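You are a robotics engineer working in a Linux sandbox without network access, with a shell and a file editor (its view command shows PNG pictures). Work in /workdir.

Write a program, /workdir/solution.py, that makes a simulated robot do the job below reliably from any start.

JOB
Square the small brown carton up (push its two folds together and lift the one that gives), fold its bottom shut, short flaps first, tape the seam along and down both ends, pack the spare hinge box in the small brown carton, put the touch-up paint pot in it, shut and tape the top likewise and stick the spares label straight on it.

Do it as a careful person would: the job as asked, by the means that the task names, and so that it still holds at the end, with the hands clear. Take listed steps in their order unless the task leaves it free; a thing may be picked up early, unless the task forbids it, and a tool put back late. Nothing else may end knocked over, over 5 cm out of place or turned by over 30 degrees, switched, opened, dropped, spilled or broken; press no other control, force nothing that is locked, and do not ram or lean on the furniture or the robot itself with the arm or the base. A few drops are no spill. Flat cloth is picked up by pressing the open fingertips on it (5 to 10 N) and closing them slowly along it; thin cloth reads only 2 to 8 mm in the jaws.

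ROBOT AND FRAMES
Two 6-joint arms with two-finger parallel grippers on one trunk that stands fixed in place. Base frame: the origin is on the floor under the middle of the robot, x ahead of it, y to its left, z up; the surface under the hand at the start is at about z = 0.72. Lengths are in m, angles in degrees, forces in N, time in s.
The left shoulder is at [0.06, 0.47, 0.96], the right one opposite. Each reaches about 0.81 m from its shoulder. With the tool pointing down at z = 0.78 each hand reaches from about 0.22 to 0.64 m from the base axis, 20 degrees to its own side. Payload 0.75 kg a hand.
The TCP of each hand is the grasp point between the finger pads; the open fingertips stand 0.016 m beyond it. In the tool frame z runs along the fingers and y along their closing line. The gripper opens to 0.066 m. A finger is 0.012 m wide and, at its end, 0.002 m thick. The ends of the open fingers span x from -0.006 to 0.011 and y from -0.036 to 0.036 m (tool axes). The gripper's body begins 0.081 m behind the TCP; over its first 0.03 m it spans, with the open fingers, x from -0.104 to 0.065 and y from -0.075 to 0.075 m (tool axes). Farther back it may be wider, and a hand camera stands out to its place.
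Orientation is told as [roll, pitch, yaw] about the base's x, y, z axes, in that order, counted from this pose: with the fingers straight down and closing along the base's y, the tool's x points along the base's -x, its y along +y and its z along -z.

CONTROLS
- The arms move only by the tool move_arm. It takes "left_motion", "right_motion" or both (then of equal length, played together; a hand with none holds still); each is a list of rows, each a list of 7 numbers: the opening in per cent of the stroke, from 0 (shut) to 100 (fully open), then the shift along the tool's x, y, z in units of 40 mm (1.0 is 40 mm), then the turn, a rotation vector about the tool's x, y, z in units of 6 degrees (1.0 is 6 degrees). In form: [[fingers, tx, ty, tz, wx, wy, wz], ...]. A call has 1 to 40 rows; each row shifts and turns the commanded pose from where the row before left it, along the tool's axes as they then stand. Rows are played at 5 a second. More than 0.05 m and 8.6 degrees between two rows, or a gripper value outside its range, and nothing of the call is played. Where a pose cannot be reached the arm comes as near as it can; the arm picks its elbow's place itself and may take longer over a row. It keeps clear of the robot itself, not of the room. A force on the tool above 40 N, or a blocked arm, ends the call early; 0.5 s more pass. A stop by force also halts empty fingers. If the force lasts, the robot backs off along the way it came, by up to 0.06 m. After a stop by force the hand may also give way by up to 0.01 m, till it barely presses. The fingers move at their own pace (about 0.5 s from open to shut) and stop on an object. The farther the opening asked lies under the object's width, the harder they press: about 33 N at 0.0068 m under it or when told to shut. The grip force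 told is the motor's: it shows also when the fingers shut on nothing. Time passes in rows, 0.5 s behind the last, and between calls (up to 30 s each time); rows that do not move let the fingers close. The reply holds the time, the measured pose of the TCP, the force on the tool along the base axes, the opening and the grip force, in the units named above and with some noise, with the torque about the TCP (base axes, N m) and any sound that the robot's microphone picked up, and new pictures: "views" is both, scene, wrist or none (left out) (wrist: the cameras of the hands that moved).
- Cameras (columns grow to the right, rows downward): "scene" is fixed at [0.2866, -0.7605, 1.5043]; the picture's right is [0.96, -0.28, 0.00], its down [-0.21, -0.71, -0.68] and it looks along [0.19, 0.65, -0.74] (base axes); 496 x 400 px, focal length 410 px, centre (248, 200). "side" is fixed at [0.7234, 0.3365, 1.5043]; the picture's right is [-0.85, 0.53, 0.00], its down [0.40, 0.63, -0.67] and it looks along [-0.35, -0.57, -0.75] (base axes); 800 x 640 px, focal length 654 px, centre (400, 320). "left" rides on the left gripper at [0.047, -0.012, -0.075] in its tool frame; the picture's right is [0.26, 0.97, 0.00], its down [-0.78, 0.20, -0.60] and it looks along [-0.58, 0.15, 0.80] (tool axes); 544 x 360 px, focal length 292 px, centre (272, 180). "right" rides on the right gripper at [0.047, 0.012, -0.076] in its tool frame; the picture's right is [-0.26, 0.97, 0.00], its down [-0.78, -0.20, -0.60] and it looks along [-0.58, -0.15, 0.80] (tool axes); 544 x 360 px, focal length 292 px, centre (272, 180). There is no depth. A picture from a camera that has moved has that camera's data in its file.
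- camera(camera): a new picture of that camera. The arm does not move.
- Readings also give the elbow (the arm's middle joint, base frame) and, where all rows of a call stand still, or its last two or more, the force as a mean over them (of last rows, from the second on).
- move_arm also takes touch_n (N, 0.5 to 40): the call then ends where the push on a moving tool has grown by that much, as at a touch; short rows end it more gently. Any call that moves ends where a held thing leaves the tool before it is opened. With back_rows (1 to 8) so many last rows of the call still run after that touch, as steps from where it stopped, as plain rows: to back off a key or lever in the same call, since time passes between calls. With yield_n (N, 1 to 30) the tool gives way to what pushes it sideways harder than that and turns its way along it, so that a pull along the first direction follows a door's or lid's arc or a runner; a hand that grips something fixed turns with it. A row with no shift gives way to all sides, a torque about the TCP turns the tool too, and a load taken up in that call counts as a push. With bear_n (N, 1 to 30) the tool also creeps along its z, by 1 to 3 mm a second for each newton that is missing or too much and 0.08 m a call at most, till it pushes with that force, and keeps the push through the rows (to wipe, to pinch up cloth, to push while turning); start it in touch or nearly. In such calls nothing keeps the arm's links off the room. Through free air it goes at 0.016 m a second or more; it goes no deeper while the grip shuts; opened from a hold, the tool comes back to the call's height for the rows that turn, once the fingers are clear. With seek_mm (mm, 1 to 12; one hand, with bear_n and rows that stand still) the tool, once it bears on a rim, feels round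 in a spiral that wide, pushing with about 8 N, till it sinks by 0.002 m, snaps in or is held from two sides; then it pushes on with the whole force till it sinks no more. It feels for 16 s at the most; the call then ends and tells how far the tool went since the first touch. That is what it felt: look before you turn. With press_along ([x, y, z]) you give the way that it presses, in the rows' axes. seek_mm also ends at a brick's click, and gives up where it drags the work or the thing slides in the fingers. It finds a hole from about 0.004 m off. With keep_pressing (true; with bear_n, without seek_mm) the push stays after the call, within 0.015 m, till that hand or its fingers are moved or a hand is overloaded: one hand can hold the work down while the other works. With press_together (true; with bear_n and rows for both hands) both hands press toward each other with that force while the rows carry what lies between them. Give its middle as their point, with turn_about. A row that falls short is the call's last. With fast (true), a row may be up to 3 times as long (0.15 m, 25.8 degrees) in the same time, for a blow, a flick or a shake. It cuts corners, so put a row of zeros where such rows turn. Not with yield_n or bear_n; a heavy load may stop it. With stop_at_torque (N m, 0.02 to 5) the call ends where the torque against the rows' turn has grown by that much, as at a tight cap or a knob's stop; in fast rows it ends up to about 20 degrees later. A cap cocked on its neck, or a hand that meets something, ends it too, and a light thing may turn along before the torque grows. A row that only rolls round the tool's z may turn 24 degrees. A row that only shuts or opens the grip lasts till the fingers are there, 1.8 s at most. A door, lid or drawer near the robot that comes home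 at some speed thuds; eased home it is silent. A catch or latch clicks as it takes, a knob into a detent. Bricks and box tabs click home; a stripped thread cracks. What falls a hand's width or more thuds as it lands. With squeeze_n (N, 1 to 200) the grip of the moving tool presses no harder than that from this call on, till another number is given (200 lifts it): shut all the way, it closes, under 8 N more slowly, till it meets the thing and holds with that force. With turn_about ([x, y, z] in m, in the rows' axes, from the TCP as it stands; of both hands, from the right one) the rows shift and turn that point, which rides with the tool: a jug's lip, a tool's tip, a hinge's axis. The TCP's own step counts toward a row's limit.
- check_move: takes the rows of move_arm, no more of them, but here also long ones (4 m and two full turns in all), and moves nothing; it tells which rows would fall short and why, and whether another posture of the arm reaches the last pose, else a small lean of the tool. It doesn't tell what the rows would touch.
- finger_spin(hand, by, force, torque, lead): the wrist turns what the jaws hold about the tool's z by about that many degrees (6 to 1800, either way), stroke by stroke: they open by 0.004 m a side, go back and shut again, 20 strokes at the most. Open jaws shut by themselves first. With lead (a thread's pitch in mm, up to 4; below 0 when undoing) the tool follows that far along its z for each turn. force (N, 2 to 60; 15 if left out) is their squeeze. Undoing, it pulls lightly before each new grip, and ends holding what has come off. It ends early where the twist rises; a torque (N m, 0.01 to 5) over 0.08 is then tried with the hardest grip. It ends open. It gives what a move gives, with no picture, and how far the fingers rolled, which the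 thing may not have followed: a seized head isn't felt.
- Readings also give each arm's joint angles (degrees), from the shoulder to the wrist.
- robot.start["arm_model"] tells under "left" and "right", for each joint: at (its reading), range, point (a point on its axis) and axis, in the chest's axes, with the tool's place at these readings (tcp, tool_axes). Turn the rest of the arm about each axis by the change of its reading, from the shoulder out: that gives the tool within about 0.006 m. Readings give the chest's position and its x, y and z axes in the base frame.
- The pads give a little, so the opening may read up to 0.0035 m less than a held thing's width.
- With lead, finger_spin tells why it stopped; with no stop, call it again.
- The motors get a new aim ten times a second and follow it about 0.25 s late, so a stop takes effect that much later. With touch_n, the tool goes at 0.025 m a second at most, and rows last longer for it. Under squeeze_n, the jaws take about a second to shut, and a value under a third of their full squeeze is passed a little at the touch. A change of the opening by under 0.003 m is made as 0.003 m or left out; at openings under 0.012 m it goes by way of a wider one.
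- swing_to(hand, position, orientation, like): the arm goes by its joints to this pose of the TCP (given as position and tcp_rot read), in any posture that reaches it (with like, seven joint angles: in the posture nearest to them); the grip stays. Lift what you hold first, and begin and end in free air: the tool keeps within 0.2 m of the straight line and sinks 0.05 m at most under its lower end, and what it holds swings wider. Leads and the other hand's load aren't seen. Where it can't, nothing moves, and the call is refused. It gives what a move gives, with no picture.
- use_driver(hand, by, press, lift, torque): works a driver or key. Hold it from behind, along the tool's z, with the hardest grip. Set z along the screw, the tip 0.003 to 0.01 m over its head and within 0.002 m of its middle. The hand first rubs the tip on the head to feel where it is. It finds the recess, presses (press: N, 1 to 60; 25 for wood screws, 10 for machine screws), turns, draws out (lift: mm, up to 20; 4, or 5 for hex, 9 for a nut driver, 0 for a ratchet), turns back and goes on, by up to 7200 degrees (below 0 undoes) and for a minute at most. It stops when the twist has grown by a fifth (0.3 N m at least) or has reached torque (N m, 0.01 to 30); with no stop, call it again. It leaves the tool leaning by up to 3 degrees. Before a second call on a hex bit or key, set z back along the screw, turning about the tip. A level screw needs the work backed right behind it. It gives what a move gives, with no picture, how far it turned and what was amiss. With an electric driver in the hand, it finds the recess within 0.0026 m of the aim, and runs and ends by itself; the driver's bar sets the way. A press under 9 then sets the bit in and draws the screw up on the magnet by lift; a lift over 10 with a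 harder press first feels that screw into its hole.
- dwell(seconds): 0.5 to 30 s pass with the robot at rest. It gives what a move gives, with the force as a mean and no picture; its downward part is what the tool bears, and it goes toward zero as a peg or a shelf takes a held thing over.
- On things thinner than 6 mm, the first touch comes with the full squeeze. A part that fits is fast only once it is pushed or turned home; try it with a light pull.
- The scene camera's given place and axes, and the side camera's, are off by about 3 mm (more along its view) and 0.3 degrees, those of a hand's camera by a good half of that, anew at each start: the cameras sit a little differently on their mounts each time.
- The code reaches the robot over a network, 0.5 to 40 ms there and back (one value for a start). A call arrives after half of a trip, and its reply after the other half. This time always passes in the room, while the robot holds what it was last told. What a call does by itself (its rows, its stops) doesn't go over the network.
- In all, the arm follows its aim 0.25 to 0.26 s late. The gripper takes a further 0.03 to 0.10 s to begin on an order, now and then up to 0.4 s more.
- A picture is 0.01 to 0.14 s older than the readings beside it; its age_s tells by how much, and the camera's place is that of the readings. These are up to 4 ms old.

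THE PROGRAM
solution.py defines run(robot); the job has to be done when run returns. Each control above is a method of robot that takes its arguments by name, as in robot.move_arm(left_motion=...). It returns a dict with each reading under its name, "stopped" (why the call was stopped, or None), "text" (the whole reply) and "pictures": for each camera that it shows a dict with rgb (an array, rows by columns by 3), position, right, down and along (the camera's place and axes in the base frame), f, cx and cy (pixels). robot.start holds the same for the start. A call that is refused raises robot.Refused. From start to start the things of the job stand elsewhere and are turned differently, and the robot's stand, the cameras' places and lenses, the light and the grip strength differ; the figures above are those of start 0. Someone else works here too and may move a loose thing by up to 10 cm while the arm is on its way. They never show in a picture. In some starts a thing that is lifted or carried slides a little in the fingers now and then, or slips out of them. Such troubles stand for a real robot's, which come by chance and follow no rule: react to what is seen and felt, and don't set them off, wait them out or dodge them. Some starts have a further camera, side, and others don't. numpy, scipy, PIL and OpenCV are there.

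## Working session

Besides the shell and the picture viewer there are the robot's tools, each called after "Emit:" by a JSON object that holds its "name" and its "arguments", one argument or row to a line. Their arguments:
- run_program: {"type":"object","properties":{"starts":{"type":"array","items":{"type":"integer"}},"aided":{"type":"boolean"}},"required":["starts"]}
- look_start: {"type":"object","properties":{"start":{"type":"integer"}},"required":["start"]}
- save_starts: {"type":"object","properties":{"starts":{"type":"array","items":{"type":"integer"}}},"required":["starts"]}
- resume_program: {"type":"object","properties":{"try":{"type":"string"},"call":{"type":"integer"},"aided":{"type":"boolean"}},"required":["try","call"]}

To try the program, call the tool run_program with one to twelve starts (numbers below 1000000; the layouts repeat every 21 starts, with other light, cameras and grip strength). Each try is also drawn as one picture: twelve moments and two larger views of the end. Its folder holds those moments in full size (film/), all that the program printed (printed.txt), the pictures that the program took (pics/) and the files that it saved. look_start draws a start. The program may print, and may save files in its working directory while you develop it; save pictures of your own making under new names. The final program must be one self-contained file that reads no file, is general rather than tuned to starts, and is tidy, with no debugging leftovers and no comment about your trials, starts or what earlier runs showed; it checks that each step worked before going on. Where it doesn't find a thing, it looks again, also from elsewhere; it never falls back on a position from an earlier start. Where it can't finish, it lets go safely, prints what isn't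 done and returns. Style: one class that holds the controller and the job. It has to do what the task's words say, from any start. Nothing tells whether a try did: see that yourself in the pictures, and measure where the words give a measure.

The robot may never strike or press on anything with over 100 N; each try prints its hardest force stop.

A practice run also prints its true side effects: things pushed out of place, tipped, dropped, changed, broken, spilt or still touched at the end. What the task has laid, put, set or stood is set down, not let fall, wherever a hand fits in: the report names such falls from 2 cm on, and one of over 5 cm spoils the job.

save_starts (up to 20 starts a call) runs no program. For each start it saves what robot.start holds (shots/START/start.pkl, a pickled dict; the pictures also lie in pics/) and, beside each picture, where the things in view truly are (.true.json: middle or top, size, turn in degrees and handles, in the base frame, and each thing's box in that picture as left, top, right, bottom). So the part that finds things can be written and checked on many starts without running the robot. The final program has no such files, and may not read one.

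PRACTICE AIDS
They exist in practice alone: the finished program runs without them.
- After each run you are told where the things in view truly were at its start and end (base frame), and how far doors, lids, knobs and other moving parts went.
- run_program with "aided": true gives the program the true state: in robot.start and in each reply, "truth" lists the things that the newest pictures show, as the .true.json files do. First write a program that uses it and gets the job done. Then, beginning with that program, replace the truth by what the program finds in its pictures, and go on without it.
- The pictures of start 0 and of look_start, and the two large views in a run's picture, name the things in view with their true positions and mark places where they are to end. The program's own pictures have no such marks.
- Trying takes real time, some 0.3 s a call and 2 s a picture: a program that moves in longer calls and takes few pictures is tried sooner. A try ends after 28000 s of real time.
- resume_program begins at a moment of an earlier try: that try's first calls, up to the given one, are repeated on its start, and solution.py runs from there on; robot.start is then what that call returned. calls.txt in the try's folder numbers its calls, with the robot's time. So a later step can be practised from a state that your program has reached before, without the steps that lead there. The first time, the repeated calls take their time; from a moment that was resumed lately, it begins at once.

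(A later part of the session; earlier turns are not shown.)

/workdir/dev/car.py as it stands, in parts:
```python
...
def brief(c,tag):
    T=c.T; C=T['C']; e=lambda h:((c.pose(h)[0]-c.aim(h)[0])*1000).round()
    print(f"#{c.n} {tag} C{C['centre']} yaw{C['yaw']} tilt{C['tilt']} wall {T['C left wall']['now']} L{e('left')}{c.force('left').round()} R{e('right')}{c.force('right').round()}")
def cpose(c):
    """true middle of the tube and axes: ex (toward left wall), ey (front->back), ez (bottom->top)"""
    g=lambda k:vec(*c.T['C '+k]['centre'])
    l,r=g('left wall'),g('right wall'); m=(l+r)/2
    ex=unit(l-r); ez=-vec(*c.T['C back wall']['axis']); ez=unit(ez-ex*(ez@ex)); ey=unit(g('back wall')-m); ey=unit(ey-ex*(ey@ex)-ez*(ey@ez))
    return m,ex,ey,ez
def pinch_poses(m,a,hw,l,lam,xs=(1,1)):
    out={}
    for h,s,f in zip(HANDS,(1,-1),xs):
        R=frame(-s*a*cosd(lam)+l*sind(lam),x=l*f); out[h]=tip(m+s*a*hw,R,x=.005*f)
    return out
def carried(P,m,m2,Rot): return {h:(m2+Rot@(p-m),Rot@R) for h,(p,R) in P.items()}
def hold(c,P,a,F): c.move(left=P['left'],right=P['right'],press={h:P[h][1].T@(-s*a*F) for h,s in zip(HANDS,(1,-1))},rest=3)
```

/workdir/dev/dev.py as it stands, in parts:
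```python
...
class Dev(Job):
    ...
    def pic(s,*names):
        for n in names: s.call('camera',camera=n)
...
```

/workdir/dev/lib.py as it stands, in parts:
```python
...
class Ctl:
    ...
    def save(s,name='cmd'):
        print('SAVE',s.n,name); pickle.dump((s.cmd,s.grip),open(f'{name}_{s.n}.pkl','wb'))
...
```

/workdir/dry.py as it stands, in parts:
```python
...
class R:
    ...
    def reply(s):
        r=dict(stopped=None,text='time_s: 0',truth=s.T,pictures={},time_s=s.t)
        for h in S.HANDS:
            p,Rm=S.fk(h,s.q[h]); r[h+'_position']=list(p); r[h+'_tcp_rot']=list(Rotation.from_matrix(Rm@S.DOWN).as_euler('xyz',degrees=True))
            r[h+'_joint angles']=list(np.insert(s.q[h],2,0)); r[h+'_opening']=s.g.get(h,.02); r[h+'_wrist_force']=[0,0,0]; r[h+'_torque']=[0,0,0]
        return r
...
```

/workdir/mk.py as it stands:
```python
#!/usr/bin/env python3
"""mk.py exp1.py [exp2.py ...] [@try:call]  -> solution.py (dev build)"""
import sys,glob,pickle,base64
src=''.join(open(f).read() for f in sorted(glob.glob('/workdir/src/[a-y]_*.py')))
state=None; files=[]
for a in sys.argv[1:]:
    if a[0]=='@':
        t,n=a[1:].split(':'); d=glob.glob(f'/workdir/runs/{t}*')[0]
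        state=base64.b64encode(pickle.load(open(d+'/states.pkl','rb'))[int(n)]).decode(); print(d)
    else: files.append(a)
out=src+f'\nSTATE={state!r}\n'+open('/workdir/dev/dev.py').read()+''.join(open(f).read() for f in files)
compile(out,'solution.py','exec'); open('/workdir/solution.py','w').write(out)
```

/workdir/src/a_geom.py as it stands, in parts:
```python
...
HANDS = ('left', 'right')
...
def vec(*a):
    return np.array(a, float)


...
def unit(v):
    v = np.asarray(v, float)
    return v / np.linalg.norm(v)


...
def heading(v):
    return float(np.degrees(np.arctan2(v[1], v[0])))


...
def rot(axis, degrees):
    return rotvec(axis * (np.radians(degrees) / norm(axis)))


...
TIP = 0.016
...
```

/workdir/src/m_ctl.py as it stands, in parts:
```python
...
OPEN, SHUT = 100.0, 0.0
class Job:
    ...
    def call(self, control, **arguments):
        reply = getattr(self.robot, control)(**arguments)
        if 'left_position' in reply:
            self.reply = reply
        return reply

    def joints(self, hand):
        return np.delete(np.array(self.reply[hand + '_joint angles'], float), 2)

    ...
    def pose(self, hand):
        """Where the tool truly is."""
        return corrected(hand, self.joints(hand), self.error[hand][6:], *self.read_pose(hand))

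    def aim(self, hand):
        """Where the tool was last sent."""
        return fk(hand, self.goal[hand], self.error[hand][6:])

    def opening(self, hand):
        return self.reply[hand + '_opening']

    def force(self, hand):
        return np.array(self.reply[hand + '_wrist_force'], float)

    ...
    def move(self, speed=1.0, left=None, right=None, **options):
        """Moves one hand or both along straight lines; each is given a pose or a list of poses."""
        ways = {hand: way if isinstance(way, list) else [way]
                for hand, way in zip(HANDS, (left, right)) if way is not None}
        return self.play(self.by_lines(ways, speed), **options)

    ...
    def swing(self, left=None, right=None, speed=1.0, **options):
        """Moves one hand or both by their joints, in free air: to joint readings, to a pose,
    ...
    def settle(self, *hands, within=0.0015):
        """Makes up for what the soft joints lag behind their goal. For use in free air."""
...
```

```bash
cd /workdir && cat dev/e9.py dev/e13.py && tail -30 runs/021_start10/printed.txt && ls runs/021_start10/pics runs/021_start10/film
```

```text
def experiment(c):
    o,Rc=cframe(c); P=lambda x,y,z:o+Rc@vec(x,y,z)
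    RL=lambda t:Rc@frame([0,-sind(t),-cosd(t)],x=[-1,0,0])
    RR=lambda t:Rc@frame([0,sind(t),-cosd(t)],x=[-1,0,0])
    L=lambda y,z,t=35:tip(P(-.01,y,z),RL(t))
    Rt=lambda y,z,t=12,f=0:tip(P(-.01,y,z),RR(t),y=f)
    c.swing(left=L(.15,.12,15),right=Rt(-.31,.12),grip={'left':SHUT,'right':SHUT})
    c.move(left=L(.14,.015,15),right=Rt(-.31,.015)); c.settle('left','right')
    c.move(.3,left=L(.135,.007,15),right=Rt(-.305,.005))
    c.move(.2,left=L(.117,.007,15),right=Rt(-.283,.005)); brief(c,'touch')
    o=o+vec(-.05,-.03,0); Rc=np.eye(3)
    c.move(.4,left=L(.117,.007,15),right=Rt(-.283,.005)); brief(c,'moved')
    c.move(.4,left=L(.135,.012),right=Rt(-.295,.005)); o,Rc=cframe(c)
    c.move(.3,left=L(.125,.008)); c.settle('left'); c.move(.2,left=L(.125,-.001)); brief(c,'planted')
    c.move(.3,right=[Rt(-.272,.005),Rt(-.272,.03)]); brief(c,'lift')
    for d in(.008,.016,.024,.032,.04):
        c.move(.2,right=Rt(-.272+d,.03+d/2)); brief(c,d)
        if c.T['C left wall']['now']>6: break
    else: return
    def V(a,r,t,f=0): return Rt(-.12-r*cosd(a)-.002*sind(a),r*sind(a),t,f)
    o=cframe(c)[0]; c.move(.4,right=[V(a,.158,12) for a in(30,45,60,70)]); brief(c,70)
    c.move(.4,right=[V(a,.16,12) for a in(60,45,30,15)]+[Rt(-.31,.03)]); brief(c,'back')
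    c.move(.6,right=[Rt(-.345,.06,12),Rt(-.32,.02,30,-.034)],grip={'right':OPEN}); brief(c,'open')
    for a,r,t,tl,s in((15,.16,30,35,0),(30,.15,30,35,0),(60,.14,30,35,0),(80,.13,45,40,0),(90,.125,45,42,0)):
        c.move(.4,left=L(.122,.006,tl),right=V(a,r,t,-.034)); brief(c,a)
    c.pic('side')
    top=lambda a,dz:tip(P(0,-.12-.17*cosd(a)+.033/sind(a/2)-.002,.17*sind(a)+.004+dz),RR((180-a)/2-(a-90)*.12),y=.034)
    c.move(.3,right=top(90,-.008)); brief(c,'press')
    c.shift('left',vec(0,.04,.06)); c.swing(left=(vec(.3,.3,1.05),DOWN)); brief(c,'left away')
    if c.T['C left wall']['now']<70: return
    for far in(120,135,150):
        c.move(.4,right=[top(a,-.006) for a in np.linspace(90,far,5)[1:]]); brief(c,far)
        for a in np.arange(far-15,89,-15):
            c.move(.4,right=top(a,-.002)); brief(c,f'  back {a}')
            if c.T['C left wall']['now']>a+12: break
        if c.T['C left wall']['now']>102: break
    c.pic('side')
def experiment(c):
    m,ex,ey,ez=cpose(c); print(m,ex,ey,ez)
    g=m+ey*.04
    P=pinch_poses(g,ex,.1235,ez,25); A=pinch_poses(g,ex,.15,ez,25)
    up=lambda P,d:{h:(p+Z*d,R) for h,(p,R) in P.items()}
    yaw=heading(ex)-90; end=vec(.38,-.06,.72+.136)
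    W=[up(P,.05)]
    for k in range(1,7):
        f=k/6; W.append(carried(P,m,m+(end-m)*f*vec(1,1,0)+Z*(.05+.03*min(1,2*f)),rot(Z,-yaw*f)@rot(ex,90*f)))
    E=carried(P,m,end,rot(Z,-yaw)@rot(ex,90))
    c.swing(**{h:[up(A,.12)[h],A[h],P[h]]+[w[h] for w in W]+[E[h]] for h in HANDS},grip={'left':OPEN,'right':OPEN})
    c.move(**A); c.settle(*HANDS); c.move(.3,**P); brief(c,'touch')
    hold(c,P,ex,7); brief(c,'held'); c.pic('side')
    c.move(.4,**W[0]); brief(c,'lift')
    for w in W[1:]:
        c.move(.4,**w); brief(c,'roll'); c.pic('side')
        if c.T['C']['centre'][2]<.73: break
[ 0.433 -0.014  0.809] [-0.283  0.959  0.   ] [0. 0. 1.] [0.959 0.283 0.   ]
#77 touch C[0.435, -0.013, 0.722] yaw-73.0 tilt0 wall 89.1 L[4. 3. 3.][-3.  4.  5.] R[ 2. -6. -1.][ 6.  1. -8.]
#78 held C[0.436, -0.015, 0.722] yaw-73.0 tilt0 wall 89.8 L[4. 2. 3.][-6. 12.  2.] R[ 3. -5. -1.][  6. -10.  -6.]
#80 lift C[0.433, -0.014, 0.769] yaw-74.0 tilt0 wall 89.4 L[ 2.  4. -1.][  1.   5. -11.] R[-1. -4. -3.][ 8. -7. -7.]
#81 roll C[0.403, -0.027, 0.784] yaw-75.0 tilt15 wall 89.1 L[1. 3. 1.][-4. 10. -9.] R[ 1. -4. -1.][10. -7. -7.]
#83 roll C[0.372, -0.038, 0.803] yaw-78.0 tilt30 wall 88.9 L[-1.  2. -0.][-3. 10. -9.] R[ 1. -5. -2.][10. -8. -7.]
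#85 roll C[0.35, -0.045, 0.818] yaw-74.0 tilt44 wall 83.5 L[-2.  1. -0.][-2.  7. -7.] R[ 0. -5. -1.][ 8. -6. -6.]
#87 roll C[0.375, -0.087, 0.856] yaw-29.0 tilt90 wall 64.9 L[-13. -12.   5.][-6.  3.  2.] R[-16.  14.  -1.][-0.  1. -4.]
#89 roll C[0.374, -0.088, 0.856] yaw-29.0 tilt90 wall 64.7 L[-14. -11.   5.][-6.  4.  2.] R[-14.  14.   3.][-3.  0. -2.]
#91 roll C[0.372, -0.098, 0.856] yaw-26.0 tilt90 wall 64.6 L[-16. -12.   4.][-7.  4.  2.] R[-10.  13.   4.][1. 1. 2.]
runs/021_start10/film:
00_101s.png
01_108s.png
02_108s.png
03_128s.png
04_128s.png
05_135s.png
06_135s.png
07_143s.png
08_143s.png
09_152s.png
10_152s.png
11_154s.png

runs/021_start10/pics:
101_side.json
101_side.png
105_side.json
105_side.png
107_side.json
107_side.png
109_side.json
109_side.png
111_side.json
111_side.png
114_side.json
114_side.png
116_side.json
116_side.png
```

```bash
cd /workdir && python3 - <<'E'
from PIL import Image
import glob
fs=sorted(glob.glob('runs/021_start10/pics/*_side.png'))[:6]
ims=[Image.open(f) for f in fs]
print(ims[0].size)
W=Image.new('RGB',(3*560,2*450))
for i,im in enumerate(ims):
    W.paste(im.crop((120,100,680,550)),((i%3)*560,(i//3)*450))
W.save('tmp/m.png')
E
```

```text
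(800, 640)
```

View /workdir/tmp/m.png

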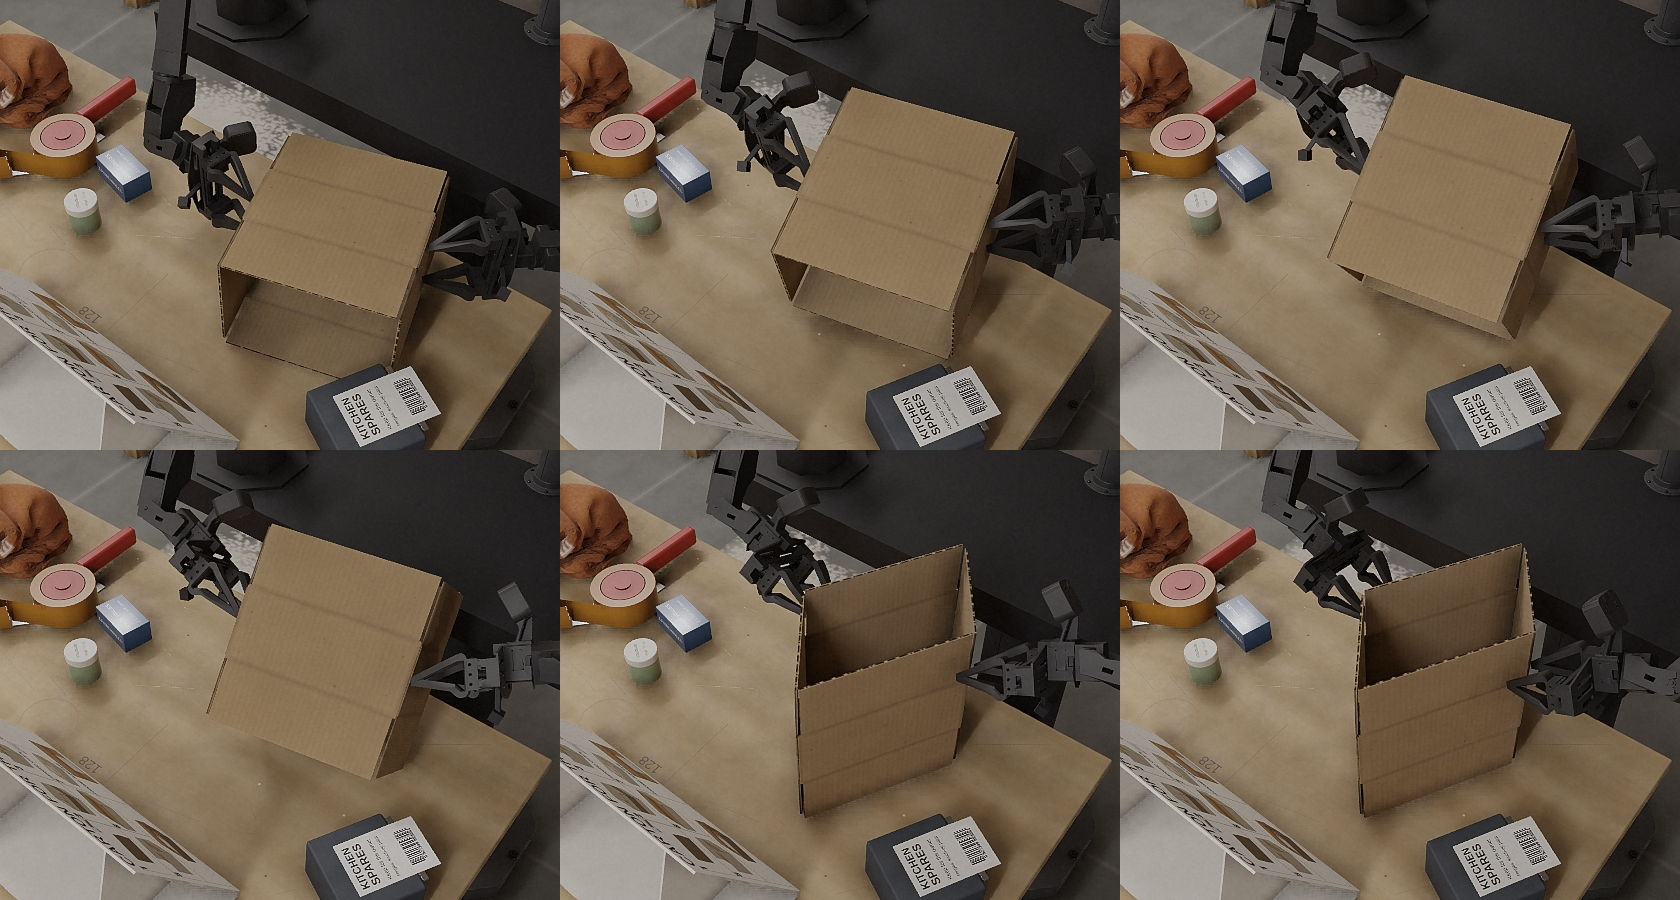

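```bash
cd /workdir && cat > dev/e14.py <<'E'
def experiment(c):
    m,ex,ey,ez=cpose(c)
    g=m+ey*.035
    P=pinch_poses(g,ex,.1235,ez,25); A=pinch_poses(g,ex,.15,ez,25)
    up=lambda P,d:{h:(p+Z*d,R) for h,(p,R) in P.items()}
    yaw=heading(ex)-90; end=vec(.40,-.06,.72+.136)
    W=[up(P,.05)]
    for k in range(1,7):
        f=k/6; W.append(carried(P,m,m+(end-m)*f*vec(1,1,0)+Z*np.interp(f,[0,.33,.7,1],[.05,.11,.11,.075]),rot(Z,-yaw*f)@rot(ex,90*f)))
    E=carried(P,m,end,rot(Z,-yaw)@rot(ex,90)); EA=carried(A,m,end,rot(Z,-yaw)@rot(ex,90))
    c.swing(**{h:[up(A,.12)[h],A[h],P[h]]+[w[h] for w in W]+[E[h]] for h in HANDS},grip={'left':OPEN,'right':OPEN})
    c.move(**A); c.settle(*HANDS); c.move(.3,**P); brief(c,'touch')
    hold(c,P,ex,7); brief(c,'held')
    c.move(.4,**W[0]); brief(c,'lift')
    for w in W[1:]:
        c.move(.4,**w); brief(c,'roll')
    c.move(.3,**E); brief(c,'down'); c.move(.3,**EA,press={h:np.zeros(3) for h in HANDS}); brief(c,'free'); c.state()
    c.move(**{h:(p+vec(0,s*.06,.15),R) for s,(h,(p,R)) in zip((1,-1),EA.items())}); c.pic('side')
    for k,v in c.T.items():
        if 'flap' in k: print(k,{a:v[a] for a in v if a not in('name','box')}); break
E
./mk.py dev/gun.py dev/car.py dev/e14.py @019:71 && ./dry.py
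```

```text
/workdir/runs/019_start10
#77 touch C[0.432, -0.011, 0.722] yaw-73.0 tilt0 wall 87.7 L[ 1. -0.  1.][0. 0. 0.] R[-1. -0.  5.][0. 0. 0.]
#78 held C[0.432, -0.011, 0.722] yaw-73.0 tilt0 wall 87.7 L[ -8. -13.   6.][0. 0. 0.] R[-22.  23.   7.][0. 0. 0.]
#79 lift C[0.432, -0.011, 0.722] yaw-73.0 tilt0 wall 87.7 L[-11.  -9.   8.][0. 0. 0.] R[-25.  23.   5.][0. 0. 0.]
#80 roll C[0.432, -0.011, 0.722] yaw-73.0 tilt0 wall 87.7 L[-10. -14.  14.][0. 0. 0.] R[-24.  21.   5.][0. 0. 0.]
#81 roll C[0.432, -0.011, 0.722] yaw-73.0 tilt0 wall 87.7 L[-11. -14.  14.][0. 0. 0.] R[-22.  20.   6.][0. 0. 0.]
#82 roll C[0.432, -0.011, 0.722] yaw-73.0 tilt0 wall 87.7 L[-13. -15.   3.][0. 0. 0.] R[-17.  20.  10.][0. 0. 0.]
#83 roll C[0.432, -0.011, 0.722] yaw-73.0 tilt0 wall 87.7 L[-15. -16.   4.][0. 0. 0.] R[-15.  19.  11.][0. 0. 0.]
#84 roll C[0.432, -0.011, 0.722] yaw-73.0 tilt0 wall 87.7 L[-16. -17.   3.][0. 0. 0.] R[-14.  18.   2.][0. 0. 0.]
#85 roll C[0.432, -0.011, 0.722] yaw-73.0 tilt0 wall 87.7 L[-17. -18.   3.][0. 0. 0.] R[-12.  17.   2.][0. 0. 0.]
#86 down C[0.432, -0.011, 0.722] yaw-73.0 tilt0 wall 87.7 L[-17. -18.   4.][0. 0. 0.] R[-11.  17.   2.][0. 0. 0.]
#87 free C[0.432, -0.011, 0.722] yaw-73.0 tilt0 wall 87.7 L[-4.  2.  5.][0. 0. 0.] R[-5. -1.  4.][0. 0. 0.]
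C back top flap {'centre': [0.524, 0.01, 0.895], 'handles': [[0.558, 0.02, 0.895]], 'moves': 'turns', 'axis': [-0.28, 0.96, 0.0], 'pivot': [0.483, -0.003, 0.895], 'now': 0.0, 'shut_open': [90.0, 0.0]}
```

Emit:
{"name": "resume_program", "arguments": {
  "try": "019_start10",
  "call": 71,
  "aided": true
}}

```text
start 10: the program ran to its end; ended at 158 s after 18 calls; force stops 0; side effects: none; picture: runs/022_start10/film.png
truly, at the start (base frame, m): small brown carton middle [0.42, -0.015, 0.722], turned -85.0 degrees; spare hinge box middle [0.453, -0.429, 0.741], turned -104.0 degrees; small brown carton inside top [0.375, -0.019, 0.808], turned -85.0 degrees; touch-up paint pot middle [0.56, -0.414, 0.748], turned -125.0 degrees; spares label middle [0.587, 0.168, 0.795], turned -119.0 degrees; small brown carton back wall middle [0.436, -0.184, 0.732], turned to 178.0 degrees (shut 90.0, open 0.0); small brown carton back top flap middle [0.529, -0.175, 0.732], turned to 0.0 degrees (shut 90.0, open 0.0); small brown carton back bottom flap middle [0.342, -0.192, 0.732], turned to 0.0 degrees (shut 90.0, open 0.0); small brown carton left bottom flap middle [0.327, 0.012, 0.729], turned to 0.0 degrees (shut 90.0, open 0.0); small brown carton front bottom flap middle [0.326, -0.023, 0.722], turned to 0.0 degrees (shut 90.0, open 0.0); small brown carton left wall middle [0.416, 0.02, 0.729], turned to 2.0 degrees (shut 90.0, open 0.0); red tape gun middle [0.434, -0.557, 0.749], turned -1.0 degrees; small brown carton left top flap middle [0.506, 0.029, 0.729], turned to 0.0 degrees (shut 90.0, open 0.0); carton leaflet middle [0.799, -0.185, 0.853], turned -92.0 degrees; small brown carton front top flap middle [0.513, -0.006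, 0.722], turned to 0.0 degrees (shut 90.0, open 0.0)
truly, at the end (base frame, m): small brown carton middle [0.363, -0.016, 0.722], turned -107.0 degrees; spare hinge box middle [0.453, -0.429, 0.741], turned -104.0 degrees; small brown carton inside top [0.32, -0.003, 0.808], turned -107.0 degrees; touch-up paint pot middle [0.56, -0.414, 0.748], turned -125.0 degrees; spares label middle [0.587, 0.168, 0.795], turned -119.0 degrees; small brown carton back top flap middle [0.421, -0.146, 0.857], turned to 0.8 degrees (shut 90.0, open 0.0); small brown carton right top flap middle [0.398, -0.209, 0.788], turned to 0.1 degrees (shut 90.0, open 0.0); small brown carton back wall middle [0.332, -0.118, 0.858], turned to 129.1 degrees (shut 90.0, open 0.0); small brown carton left wall middle [0.383, 0.049, 0.791], turned to 50.9 degrees (shut 90.0, open 0.0); small brown carton left top flap middle [0.469, 0.023, 0.791], turned to 0.0 degrees (shut 90.0, open 0.0); small brown carton left bottom flap middle [0.296, 0.075, 0.791], turned to 0.0 degrees (shut 90.0, open 0.0); label feeder middle [0.61, 0.155, 0.757], turned -119.0 degrees; small brown carton back bottom flap middle [0.242, -0.091, 0.857], turned to 0.9 degrees (shut 90.0, open 0.0); small brown carton right bottom flap middle [0.226, -0.156, 0.789], turned to 1.3 degrees (shut 90.0, open 0.0); small brown carton front top flap middle [0.452, -0.043, 0.723], turned to 1.2 degrees (shut 90.0, open 0.0); small brown carton front bottom flap middle [0.273, 0.012, 0.722], turned to 0.6 degrees (shut 90.0, open 0.0)
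truly, parts that move: small brown carton back wall turns from 90 (shut) to 0 (open) degrees: 178 at the start, 72.4 to 178 on the way, 129.1 at the end; small brown carton back top flap turns from 90 (shut) to 0 (open) degrees: 0 at the start, 0 to 0.8 on the way, 0.8 at the end; small brown carton back bottom flap turns from 90 (shut) to 0 (open) degrees: 0 at the start, 0 to 1.3 on the way, 0.9 at the end; small brown carton left bottom flap turns from 90 (shut) to 0 (open) degrees: 0 at the start, 0 to 0 on the way, 0 at the end; small brown carton front bottom flap turns from 90 (shut) to 0 (open) degrees: 0 at the start, 0 to 0.8 on the way, 0.6 at the end; small brown carton left wall turns from 90 (shut) to 0 (open) degrees: 2 at the start, 2 to 107.6 on the way, 50.9 at the end; small brown carton left top flap turns from 90 (shut) to 0 (open) degrees: 0 at the start, 0 to 0 on the way, 0 at the end; small brown carton front top flap turns from 90 (shut) to 0 (open) degrees: 0 at the start, 0 to 3.2 on the way, 1.2 at the end
#77 touch C[0.436, -0.014, 0.722] yaw-74.0 tilt0 wall 89.2 L[4. 2. 2.][-4.  4.  5.] R[ 4. -6.  0.][ 6. -0. -8.]
#78 held C[0.436, -0.016, 0.722] yaw-74.0 tilt0 wall 89.9 L[5. 2. 2.][-6. 13.  4.] R[ 3. -6. -0.][  3. -10.  -4.]
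#79 lift C[0.434, -0.014, 0.769] yaw-74.0 tilt0 wall 89.5 L[ 3.  3. -1.][  1.   5. -10.] R[ 1. -5. -1.][ 9. -7. -8.]
#80 roll C[0.406, -0.027, 0.804] yaw-76.0 tilt15 wall 89.1 L[ 2.  2. -1.][-4. 10. -8.] R[ 2. -5. -1.][10. -7. -6.]
#81 roll C[0.379, -0.038, 0.841] yaw-79.0 tilt30 wall 89.2 L[ 1.  2. -2.][-4. 10. -9.] R[ 0. -5. -2.][ 7. -8. -7.]
#82 roll C[0.331, -0.048, 0.828] yaw-96.0 tilt42 wall 107.6 L[-2. -3.  2.][-5.  8.  1.] R[-4.  0. -0.][ 0. -4. -6.]
#83 TEXT heard: thud
#83 roll C[0.346, -0.035, 0.722] yaw-106.0 tilt0 wall 86.4 L[-15. -15.   4.][-6.  3.  2.] R[-14.  16.   2.][ 2.  0. -5.]
#84 roll C[0.346, -0.035, 0.722] yaw-106.0 tilt0 wall 86.4 L[-17. -16.   4.][-7.  4.  1.] R[-13.  16.   4.][-8. -1.  2.]
#85 roll C[0.346, -0.035, 0.722] yaw-107.0 tilt0 wall 69.4 L[-18. -17.   4.][-7.  3.  2.] R[-11.  15.   6.][-5. -1.  3.]
#86 down C[0.358, -0.016, 0.723] yaw-107.0 tilt2 wall 51.8 L[-16. -18.   8.][1. 0. 3.] R[-9. 14.  8.][-5. -3.  5.]
#87 free C[0.361, -0.014, 0.724] yaw-108.0 tilt2 wall 48.9 L[-3.  2. -4.][ 7. -4. -6.] R[-1. -3.  0.][ 7.  1. -6.]
#87  C[0.361, -0.014, 0.724] yaw -108.0 tilt 2 wall 49 botLRFB 0 1 1 1 top 0 0 2 1
C back top flap {'centre': [0.421, -0.146, 0.857], 'handles': [[0.455, -0.156, 0.856]], 'moves': 'turns', 'axis': [0.29, 0.96, 0.0], 'pivot': [0.38, -0.133, 0.858], 'now': 0.8, 'shut_open': [90.0, 0.0]}
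```

```bash
cd /workdir && for r in 020 021 022; do echo $r; tail -22 runs/${r}_start10/calls.txt | cut -c1-100; done; cat runs/020_start10/printed.txt | cut -c1-150; ls runs/022_start10/film
```

```text
020
65 100.0 s move_arm
66 101.3 s move_arm
67 102.7 s move_arm
68 104.2 s move_arm
69 106.1 s move_arm
70 107.6 s dwell
71 128.1 s dwell
72 134.9 s move_arm
73 136.2 s move_arm
74 137.2 s move_arm
75 138.1 s move_arm
76 139.0 s move_arm
77 140.1 s move_arm
78 141.4 s move_arm
79 141.4 s camera
80 143.0 s move_arm
81 148.5 s move_arm
82 149.8 s move_arm
83 150.7 s move_arm
84 150.7 s camera
85 152.1 s move_arm
86 153.2 s move_arm
021
71 128.1 s dwell
72 134.9 s move_arm
73 136.2 s move_arm
74 137.2 s move_arm
75 138.1 s move_arm
76 139.0 s move_arm
77 140.1 s move_arm
78 141.6 s move_arm
79 141.7 s camera
80 143.2 s move_arm
81 144.9 s move_arm
82 144.9 s camera
83 146.7 s move_arm
84 146.7 s camera
85 148.5 s move_arm
86 148.5 s camera
87 150.2 s move_arm
88 150.2 s camera
89 152.0 s move_arm
90 152.0 s camera
91 153.7 s move_arm
92 153.7 s camera
022
68 104.2 s move_arm
69 106.1 s move_arm
70 107.6 s dwell
71 128.1 s dwell
72 134.9 s move_arm
73 136.2 s move_arm
74 137.2 s move_arm
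75 138.1 s move_arm
76 139.0 s move_arm
77 140.1 s move_arm
78 141.4 s move_arm
79 143.0 s move_arm
80 144.7 s move_arm
81 146.4 s move_arm
82 148.2 s move_arm
83 149.9 s move_arm
84 151.7 s move_arm
85 153.4 s move_arm
86 154.7 s move_arm
87 155.9 s move_arm
88 157.6 s move_arm
89 157.6 s camera
[ 0.433 -0.014  0.809] [-0.283  0.959  0.   ] [0. 0. 1.] [0.959 0.283 0.   ]
#77 touch C[0.436, -0.016, 0.722] yaw-73.0 tilt0 wall 89.9 L[4. 2. 5.][-4.  5.  6.] R[ 3. -6.  0.][ 7. -0. -8.]
#78 held C[0.437, -0.016, 0.722] yaw-73.0 tilt0 wall 89.9 L[4. 1. 5.][-6. 14.  2.] R[ 4. -6. -0.][ 4. -9. -6.]
#80 lift C[0.433, -0.015, 0.769] yaw-73.0 tilt1 wall 89.3 L[2. 3. 1.][  1.   4. -10.] R[ 1. -5. -2.][10. -7. -8.]
#81 rolled C[0.338, 0.046, 0.722] yaw-80.0 tilt0 wall 66.9 L[-18. -15.   5.][-7.  3.  3.] R[-10.  14.   4.][-3. -0.  3.]
[0.344 0.014 0.802] [-0.176  0.984  0.008] [ 0.001 -0.008  1.   ] [ 0.984  0.176 -0.   ]
#82 near C[0.337, 0.047, 0.722] yaw-80.0 tilt0 wall 53.2 L[-16. -16.   7.][-6.  4.  3.] R[-9. 13.  5.][ 2. -1.  3.]
#83 down C[0.336, 0.055, 0.722] yaw-80.0 tilt0 wall 49.6 L[-16. -16.   7.][-5.  3.  3.] R[-9. 12.  4.][-3. -2.  5.]
#86  C[0.336, 0.056, 0.722] yaw -80.0 tilt 0 wall 47 botLRFB 0 1 1 1 top 0 0 1 1
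[ 0.347 -0.001  0.786] [-0.182  0.983  0.008] [ 0.001 -0.008  1.   ] [0.983 0.182 0.   ]
#86  l p[0.418 0.108 0.866] e[-2.  3. -1.] F[ 7. -4. -7.] q[ 26.  32. 108. -87. -55.  48.] o0.0655
#86  r p[ 0.419 -0.228  0.865] e[-1. -2. -3.] F[ 7.  2. -6.] q[  8.  28. 118. -93. -65.  43.] o0.066
00_101s.png
01_108s.png
02_108s.png
03_128s.png
04_128s.png
05_135s.png
06_135s.png
07_143s.png
08_143s.png
09_152s.png
10_152s.png
11_158s.png
```

```bash
cd /workdir && cat > dev/e15.py <<'E'
def rel(c,tag):
    m,ex,ey,ez=cpose(c); out=[]
    for h,n in zip(HANDS,('left','right')):
        p,R=c.pose(h); w=vec(*c.T[f'C {n} wall']['centre']); t=p+R[:,2]*TIP-w
        e2=np.cross(ez,unit(np.cross(ey,ez))); nx=np.cross(ey,ez)
        out.append((np.array([t@nx,t@ey,t@ez])*1000).round())
    print(f'#{c.n} t{c.reply["time_s"]}',tag,*out,'wall',c.T['C left wall']['now'],'tilt',c.T['C']['tilt'],*[((c.pose(h)[0]-c.aim(h)[0])*1000).round() for h in HANDS],c.opening('left'),c.opening('right'))
def experiment(c):
    for k in range(5): c.call('dwell',seconds=2); rel(c,'wait')
    m,ex,ey,ez=cpose(c); P={h:c.aim(h) for h in HANDS}
    yaw=heading(ex)-90; end=vec(.40,-.06,.72+.136)
    for k in range(1,13):
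        f=k/12; c.move(.4,**carried(P,m,m+(end-m)*f*vec(1,1,0)+Z*np.interp(f,[0,.33,.7,1],[.0,.06,.06,.025]),rot(Z,-yaw*f)@rot(ex,90*f))); rel(c,'roll')
        if c.T['C']['centre'][2]<.73: break
E
./mk.py dev/gun.py dev/car.py dev/e15.py @022:79 && ./dry.py | grep ERR
```

```text
/workdir/runs/022_start10
```

Emit:
{"name": "resume_program", "arguments": {
  "try": "022_start10",
  "call": 79,
  "aided": true
}}

```text
start 10: the program ran to its end; ended at 163 s after 12 calls; force stops 0; side effects: none; picture: runs/023_start10/film.png
truly, at the start (base frame, m): small brown carton middle [0.42, -0.015, 0.722], turned -85.0 degrees; spare hinge box middle [0.453, -0.429, 0.741], turned -104.0 degrees; small brown carton inside top [0.375, -0.019, 0.808], turned -85.0 degrees; touch-up paint pot middle [0.56, -0.414, 0.748], turned -125.0 degrees; spares label middle [0.587, 0.168, 0.795], turned -119.0 degrees; small brown carton back wall middle [0.436, -0.184, 0.732], turned to 178.0 degrees (shut 90.0, open 0.0); small brown carton back top flap middle [0.529, -0.175, 0.732], turned to 0.0 degrees (shut 90.0, open 0.0); small brown carton back bottom flap middle [0.342, -0.192, 0.732], turned to 0.0 degrees (shut 90.0, open 0.0); small brown carton left bottom flap middle [0.327, 0.012, 0.729], turned to 0.0 degrees (shut 90.0, open 0.0); small brown carton front bottom flap middle [0.326, -0.023, 0.722], turned to 0.0 degrees (shut 90.0, open 0.0); small brown carton left wall middle [0.416, 0.02, 0.729], turned to 2.0 degrees (shut 90.0, open 0.0); red tape gun middle [0.434, -0.557, 0.749], turned -1.0 degrees; small brown carton left top flap middle [0.506, 0.029, 0.729], turned to 0.0 degrees (shut 90.0, open 0.0); carton leaflet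 middle [0.799, -0.185, 0.853], turned -92.0 degrees; small brown carton front top flap middle [0.513, -0.006, 0.722], turned to 0.0 degrees (shut 90.0, open 0.0)
truly, at the end (base frame, m): small brown carton middle [0.377, -0.047, 0.722], turned -104.0 degrees; spare hinge box middle [0.453, -0.429, 0.741], turned -104.0 degrees; touch-up paint pot middle [0.56, -0.414, 0.748], turned -125.0 degrees; spares label middle [0.587, 0.168, 0.795], turned -119.0 degrees; small brown carton back top flap middle [0.467, -0.075, 0.895], turned to 0.1 degrees (shut 90.0, open 0.0); small brown carton back wall middle [0.376, -0.053, 0.895], turned to 92.3 degrees (shut 90.0, open 0.0); small brown carton left wall middle [0.406, 0.069, 0.809], turned to 87.8 degrees (shut 90.0, open 0.0); small brown carton right top flap middle [0.435, -0.189, 0.808], turned to 0.2 degrees (shut 90.0, open 0.0); small brown carton left bottom flap middle [0.318, 0.09, 0.809], turned to -0.0 degrees (shut 90.0, open 0.0); small brown carton right wall middle [0.348, -0.168, 0.809], turned to 87.8 degrees (shut 90.0, open 0.0); small brown carton left top flap middle [0.493, 0.047, 0.809], turned to -0.0 degrees (shut 90.0, open 0.0); small brown carton back bottom flap middle [0.285, -0.031, 0.895], turned to 1.0 degrees (shut 90.0, open 0.0); small brown carton right bottom flap middle [0.261, -0.146, 0.808], turned to 1.0 degrees (shut 90.0, open 0.0); small brown carton front top flap middle [0.469, -0.069, 0.723], turned to 1.1 degrees (shut 90.0, open 0.0); small brown carton front bottom flap middle [0.286, -0.024, 0.723], turned to 1.1 degrees (shut 90.0, open 0.0); label feeder middle [0.61, 0.155, 0.757], turned -119.0 degrees
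truly, parts that move: small brown carton back wall turns from 90 (shut) to 0 (open) degrees: 178 at the start, 81.8 to 178 on the way, 92.3 at the end; small brown carton back top flap turns from 90 (shut) to 0 (open) degrees: 0 at the start, 0 to 0.1 on the way, 0.1 at the end; small brown carton back bottom flap turns from 90 (shut) to 0 (open) degrees: 0 at the start, 0 to 1 on the way, 1 at the end; small brown carton left bottom flap turns from 90 (shut) to 0 (open) degrees: 0 at the start, 0 to 0 on the way, -0 at the end; small brown carton front bottom flap turns from 90 (shut) to 0 (open) degrees: 0 at the start, 0 to 1.1 on the way, 1.1 at the end; small brown carton left wall turns from 90 (shut) to 0 (open) degrees: 2 at the start, 2 to 98.2 on the way, 87.8 at the end; small brown carton left top flap turns from 90 (shut) to 0 (open) degrees: 0 at the start, 0 to 0 on the way, -0 at the end; small brown carton front top flap turns from 90 (shut) to 0 (open) degrees: 0 at the start, 0 to 2.4 on the way, 1.1 at the end
#80 t145.5 wait [ 2. 38. -2.] [-5. 35. -4.] wall 89.5 tilt 0 [ 3.  4. -0.] [ 0. -5. -1.] 0.065 0.066
#81 t148.0 wait [ 2. 38. -1.] [-4. 35. -5.] wall 89.5 tilt 0 [ 2.  4. -0.] [-0. -4. -1.] 0.065 0.066
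#82 t150.5 wait [ 2. 38. -2.] [-4. 36. -5.] wall 89.5 tilt 0 [2. 4. 0.] [-0. -4. -0.] 0.065 0.066
#83 t153.0 wait [ 2. 37. -2.] [-4. 36. -5.] wall 89.5 tilt 1 [2. 4. 0.] [-0. -4. -0.] 0.065 0.066
#84 t155.5 wait [ 2. 37. -2.] [-4. 35. -4.] wall 89.5 tilt 1 [2. 4. 0.] [-0. -4.  0.] 0.065 0.066
#85 t156.6 roll [ 1. 38. -2.] [-4. 35. -4.] wall 88.8 tilt 8 [-1.  2. -1.] [ 2. -4. -1.] 0.065 0.066
#86 t157.8 roll [ 2. 37. -1.] [-4. 35. -5.] wall 89.1 tilt 15 [ 1.  2. -1.] [ 1. -5. -1.] 0.065 0.066
#87 t158.9 roll [ 2. 37. -2.] [-4. 34. -4.] wall 89.0 tilt 22 [1. 1. 0.] [ 2. -6. -0.] 0.065 0.066
#88 t160.0 roll [ 2. 37. -2.] [-5. 34. -5.] wall 89.2 tilt 30 [ 1.  3. -2.] [ 1. -5. -1.] 0.065 0.066
#89 t161.2 roll [ 2. 37. -2.] [-5. 34. -4.] wall 88.8 tilt 37 [-0.  2.  0.] [ 2. -5. -1.] 0.065 0.066
#90 t162.3 roll [ 8. 36. -1.] [  7.  73. -24.] wall 98.2 tilt 46 [-1.  1.  0.] [-1. -5. -2.] 0.0655 0.066
#91 t163.4 roll [  0. 138.   5.] [ 46. 137.  81.] wall 87.8 tilt 0 [-14. -14.   4.] [-15.  16.   3.] 0.0655 0.066
```

```bash
cd /workdir && cat >> dev/car.py <<'E'
def rel(c,tag):
    m,ex,ey,ez=cpose(c); out=[]; nx=np.cross(ey,ez)
    for h,n in zip(HANDS,('left','right')):
        p,R=c.pose(h); w=vec(*c.T[f'C {n} wall']['centre']); t=p+R[:,2]*TIP-w
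        out.append((np.array([t@nx,t@ey,t@ez,R[:,1]@nx*.066])*1000).round())
    print(f'#{c.n}',tag,*out,'wall',c.T['C left wall']['now'],'tilt',c.T['C']['tilt'],*[((c.pose(h)[0]-c.aim(h)[0])*1000).round() for h in HANDS],*[c.force(h).round() for h in HANDS])
E
cat > dev/e15.py <<'E'
def experiment(c):
    m,ex,ey,ez=cpose(c); P={h:c.aim(h) for h in HANDS}
    hold(c,P,ex,15)
    yaw=heading(ex)-90; end=vec(.40,-.06,.72+.136)
    for k in range(3,13):
        f=k/12; c.move(.4,**carried(P,m,m+(end-m)*f*vec(1,1,0)+Z*np.interp(f,[0,.33,.7,1],[.0,.06,.06,.025]),rot(Z,-yaw*f)@rot(ex,90*f))); rel(c,'roll')
        if k in(5,6): print(c.joints('left'),c.joints('right')); c.pic('side','scene')
        if c.T['C']['centre'][2]<.73: break
E
./mk.py dev/gun.py dev/car.py dev/e15.py @022:79 && ./dry.py | grep ERR
```

```text
/workdir/runs/022_start10
```

Emit:
{"name": "resume_program", "arguments": {
  "try": "022_start10",
  "call": 79,
  "aided": true
}}

```text
start 10: the program ran to its end; ended at 157 s after 15 calls; force stops 0; side effects: spares carton back is still touched; picture: runs/024_start10/film.png
truly, at the start (base frame, m): small brown carton middle [0.42, -0.015, 0.722], turned -85.0 degrees; spare hinge box middle [0.453, -0.429, 0.741], turned -104.0 degrees; small brown carton inside top [0.375, -0.019, 0.808], turned -85.0 degrees; touch-up paint pot middle [0.56, -0.414, 0.748], turned -125.0 degrees; spares label middle [0.587, 0.168, 0.795], turned -119.0 degrees; small brown carton back wall middle [0.436, -0.184, 0.732], turned to 178.0 degrees (shut 90.0, open 0.0); small brown carton back top flap middle [0.529, -0.175, 0.732], turned to 0.0 degrees (shut 90.0, open 0.0); small brown carton back bottom flap middle [0.342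, -0.192, 0.732], turned to 0.0 degrees (shut 90.0, open 0.0); small brown carton left bottom flap middle [0.327, 0.012, 0.729], turned to 0.0 degrees (shut 90.0, open 0.0); small brown carton front bottom flap middle [0.326, -0.023, 0.722], turned to 0.0 degrees (shut 90.0, open 0.0); small brown carton left wall middle [0.416, 0.02, 0.729], turned to 2.0 degrees (shut 90.0, open 0.0); red tape gun middle [0.434, -0.557, 0.749], turned -1.0 degrees; small brown carton left top flap middle [0.506, 0.029, 0.729], turned to 0.0 degrees (shut 90.0, open 0.0); carton leaflet middle [0.799, -0.185, 0.853], turned -92.0 degrees; small brown carton front top flap middle [0.513, -0.006, 0.722], turned to 0.0 degrees (shut 90.0, open 0.0)
truly, at the end (base frame, m): small brown carton middle [0.393, -0.133, 0.856], turned -2.0 degrees; spare hinge box middle [0.453, -0.429, 0.741], turned -104.0 degrees; touch-up paint pot middle [0.56, -0.414, 0.748], turned -125.0 degrees; spares label middle [0.587, 0.168, 0.795], turned -119.0 degrees; small brown carton front bottom flap middle [0.393, -0.132, 0.95], turned to 0.5 degrees (shut 90.0, open 0.0); small brown carton back wall middle [0.478, 0.018, 0.856], turned to 118.4 degrees (shut 90.0, open 0.0); small brown carton back bottom flap middle [0.478, 0.018, 0.95], turned to 0.9 degrees (shut 90.0, open 0.0); small brown carton left wall middle [0.314, -0.053, 0.856], turned to 61.6 degrees (shut 90.0, open 0.0); small brown carton left bottom flap middle [0.314, -0.053, 0.946], turned to 0.2 degrees (shut 90.0, open 0.0); small brown carton front top flap middle [0.393, -0.132, 0.763], turned to 1.7 degrees (shut 90.0, open 0.0); small brown carton back top flap middle [0.478, 0.018, 0.763], turned to -0.1 degrees (shut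 90.0, open 0.0); small brown carton right bottom flap middle [0.556, -0.061, 0.946], turned to 1.0 degrees (shut 90.0, open 0.0); small brown carton right wall middle [0.557, -0.061, 0.856], turned to 61.6 degrees (shut 90.0, open 0.0); small brown carton left top flap middle [0.313, -0.053, 0.767], turned to -0.2 degrees (shut 90.0, open 0.0); small brown carton right top flap middle [0.557, -0.062, 0.767], turned to 0.2 degrees (shut 90.0, open 0.0); label feeder middle [0.61, 0.155, 0.757], turned -119.0 degrees
truly, parts that move: small brown carton back wall turns from 90 (shut) to 0 (open) degrees: 178 at the start, 90.5 to 178 on the way, 118.4 at the end; small brown carton back top flap turns from 90 (shut) to 0 (open) degrees: 0 at the start, -0.1 to 0 on the way, -0.1 at the end; small brown carton back bottom flap turns from 90 (shut) to 0 (open) degrees: 0 at the start, 0 to 1 on the way, 0.9 at the end; small brown carton left bottom flap turns from 90 (shut) to 0 (open) degrees: 0 at the start, 0 to 0.2 on the way, 0.2 at the end; small brown carton front bottom flap turns from 90 (shut) to 0 (open) degrees: 0 at the start, 0 to 0.8 on the way, 0.5 at the end; small brown carton left wall turns from 90 (shut) to 0 (open) degrees: 2 at the start, 2 to 89.5 on the way, 61.6 at the end; small brown carton left top flap turns from 90 (shut) to 0 (open) degrees: 0 at the start, -0.2 to 0 on the way, -0.2 at the end; small brown carton front top flap turns from 90 (shut) to 0 (open) degrees: 0 at the start, 0 to 2.1 on the way, 1.7 at the end
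#81 roll [ 1. 37. -2. -2.] [-5. 34. -5.  2.] wall 88.2 tilt 22 [ 0.  1. -2.] [ 2. -5.  1.] [ -8.  20. -10.] [ 11. -17.  -6.]
#82 roll [ 2. 36. -2. -1.] [-5. 35. -5.  1.] wall 88.5 tilt 29 [-0.  0. -0.] [ 2. -6.  2.] [-5. 21. -8.] [  9. -19.  -5.]
#83 roll [ 2. 37. -1. -1.] [-5. 34. -5.  1.] wall 89.5 tilt 37 [0. 1. 3.] [ 1. -6. -0.] [-7. 23. -3.] [  7. -19.  -6.]
[ 37.3  14.  126.3 -35.9 -40.9 -30.4] [ 15.5  21.1 114.3 -75.9 -60.1  -5. ]
#86 roll [ 1. 36. -1. -1.] [-4. 33. -4.  1.] wall 88.9 tilt 44 [-1.  1.  2.] [ 2. -5.  0.] [-10.  26.   1.] [  3. -21.  -7.]
[ 35.6  14.8 123.4 -46.2 -39.2 -15.7] [ 15.3  20.4 113.8 -79.4 -59.    4.7]
#89 roll [-68.  68. -98. -51.] [ 134. -100.  -94.   49.] wall 53.4 tilt 90 [-29. -31.  10.] [-33.  38.   7.] [-6.  4.  2.] [ 2.  0. -6.]
#90 roll [-71.  72. -93. -57.] [137. -97. -89.  55.] wall 56.0 tilt 90 [-33. -32.  10.] [-33.  38.   6.] [-7.  5.  2.] [ 0.  1. -5.]
#91 roll [-78.  76. -81. -61.] [139. -95. -83.  60.] wall 58.4 tilt 89 [-35. -33.   9.] [-32.  38.   9.] [-7.  5.  2.] [-8. -2.  1.]
#92 roll [-77.  77. -69. -64.] [140. -93. -68.  62.] wall 60.2 tilt 90 [-35. -34.   9.] [-30.  36.   9.] [-7.  5.  2.] [-5. -2.  1.]
#93 roll [-81.  80. -54. -65.] [142. -91. -54.  65.] wall 60.7 tilt 90 [-37. -35.   9.] [-27.  36.   9.] [-6.  4.  3.] [-8. -2.  2.]
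#94 roll [-82.  81. -39. -66.] [143. -91. -40.  66.] wall 61.6 tilt 90 [-38. -36.   8.] [-24.  34.   9.] [-7.  4.  2.] [-7. -2.  2.]
```

```bash
cd /workdir && cat > dev/e15.py <<'E'
def experiment(c):
    m,ex,ey,ez=cpose(c); P={h:c.aim(h) for h in HANDS}
    for d in (.04,.08,.12,.06,0):
        c.move(.4,**carried(P,m,m+vec(-.4*d,-d,.02),np.eye(3))); rel(c,'carry')
        if c.T['C']['centre'][2]<.73: return
    for a in(20,35,40,43,46,49,52,60,75):
        c.move(.3,**carried(P,m,m+vec(.03,-.04,.06),rot(ex,a))); rel(c,'roll'); 
        if 42<a<50: c.pic('side')
        if abs(c.T['C left wall']['now']-89)>10: break
E
./mk.py dev/gun.py dev/car.py dev/e15.py @022:79 && ./dry.py | grep ERR
```

```text
/workdir/runs/022_start10
```

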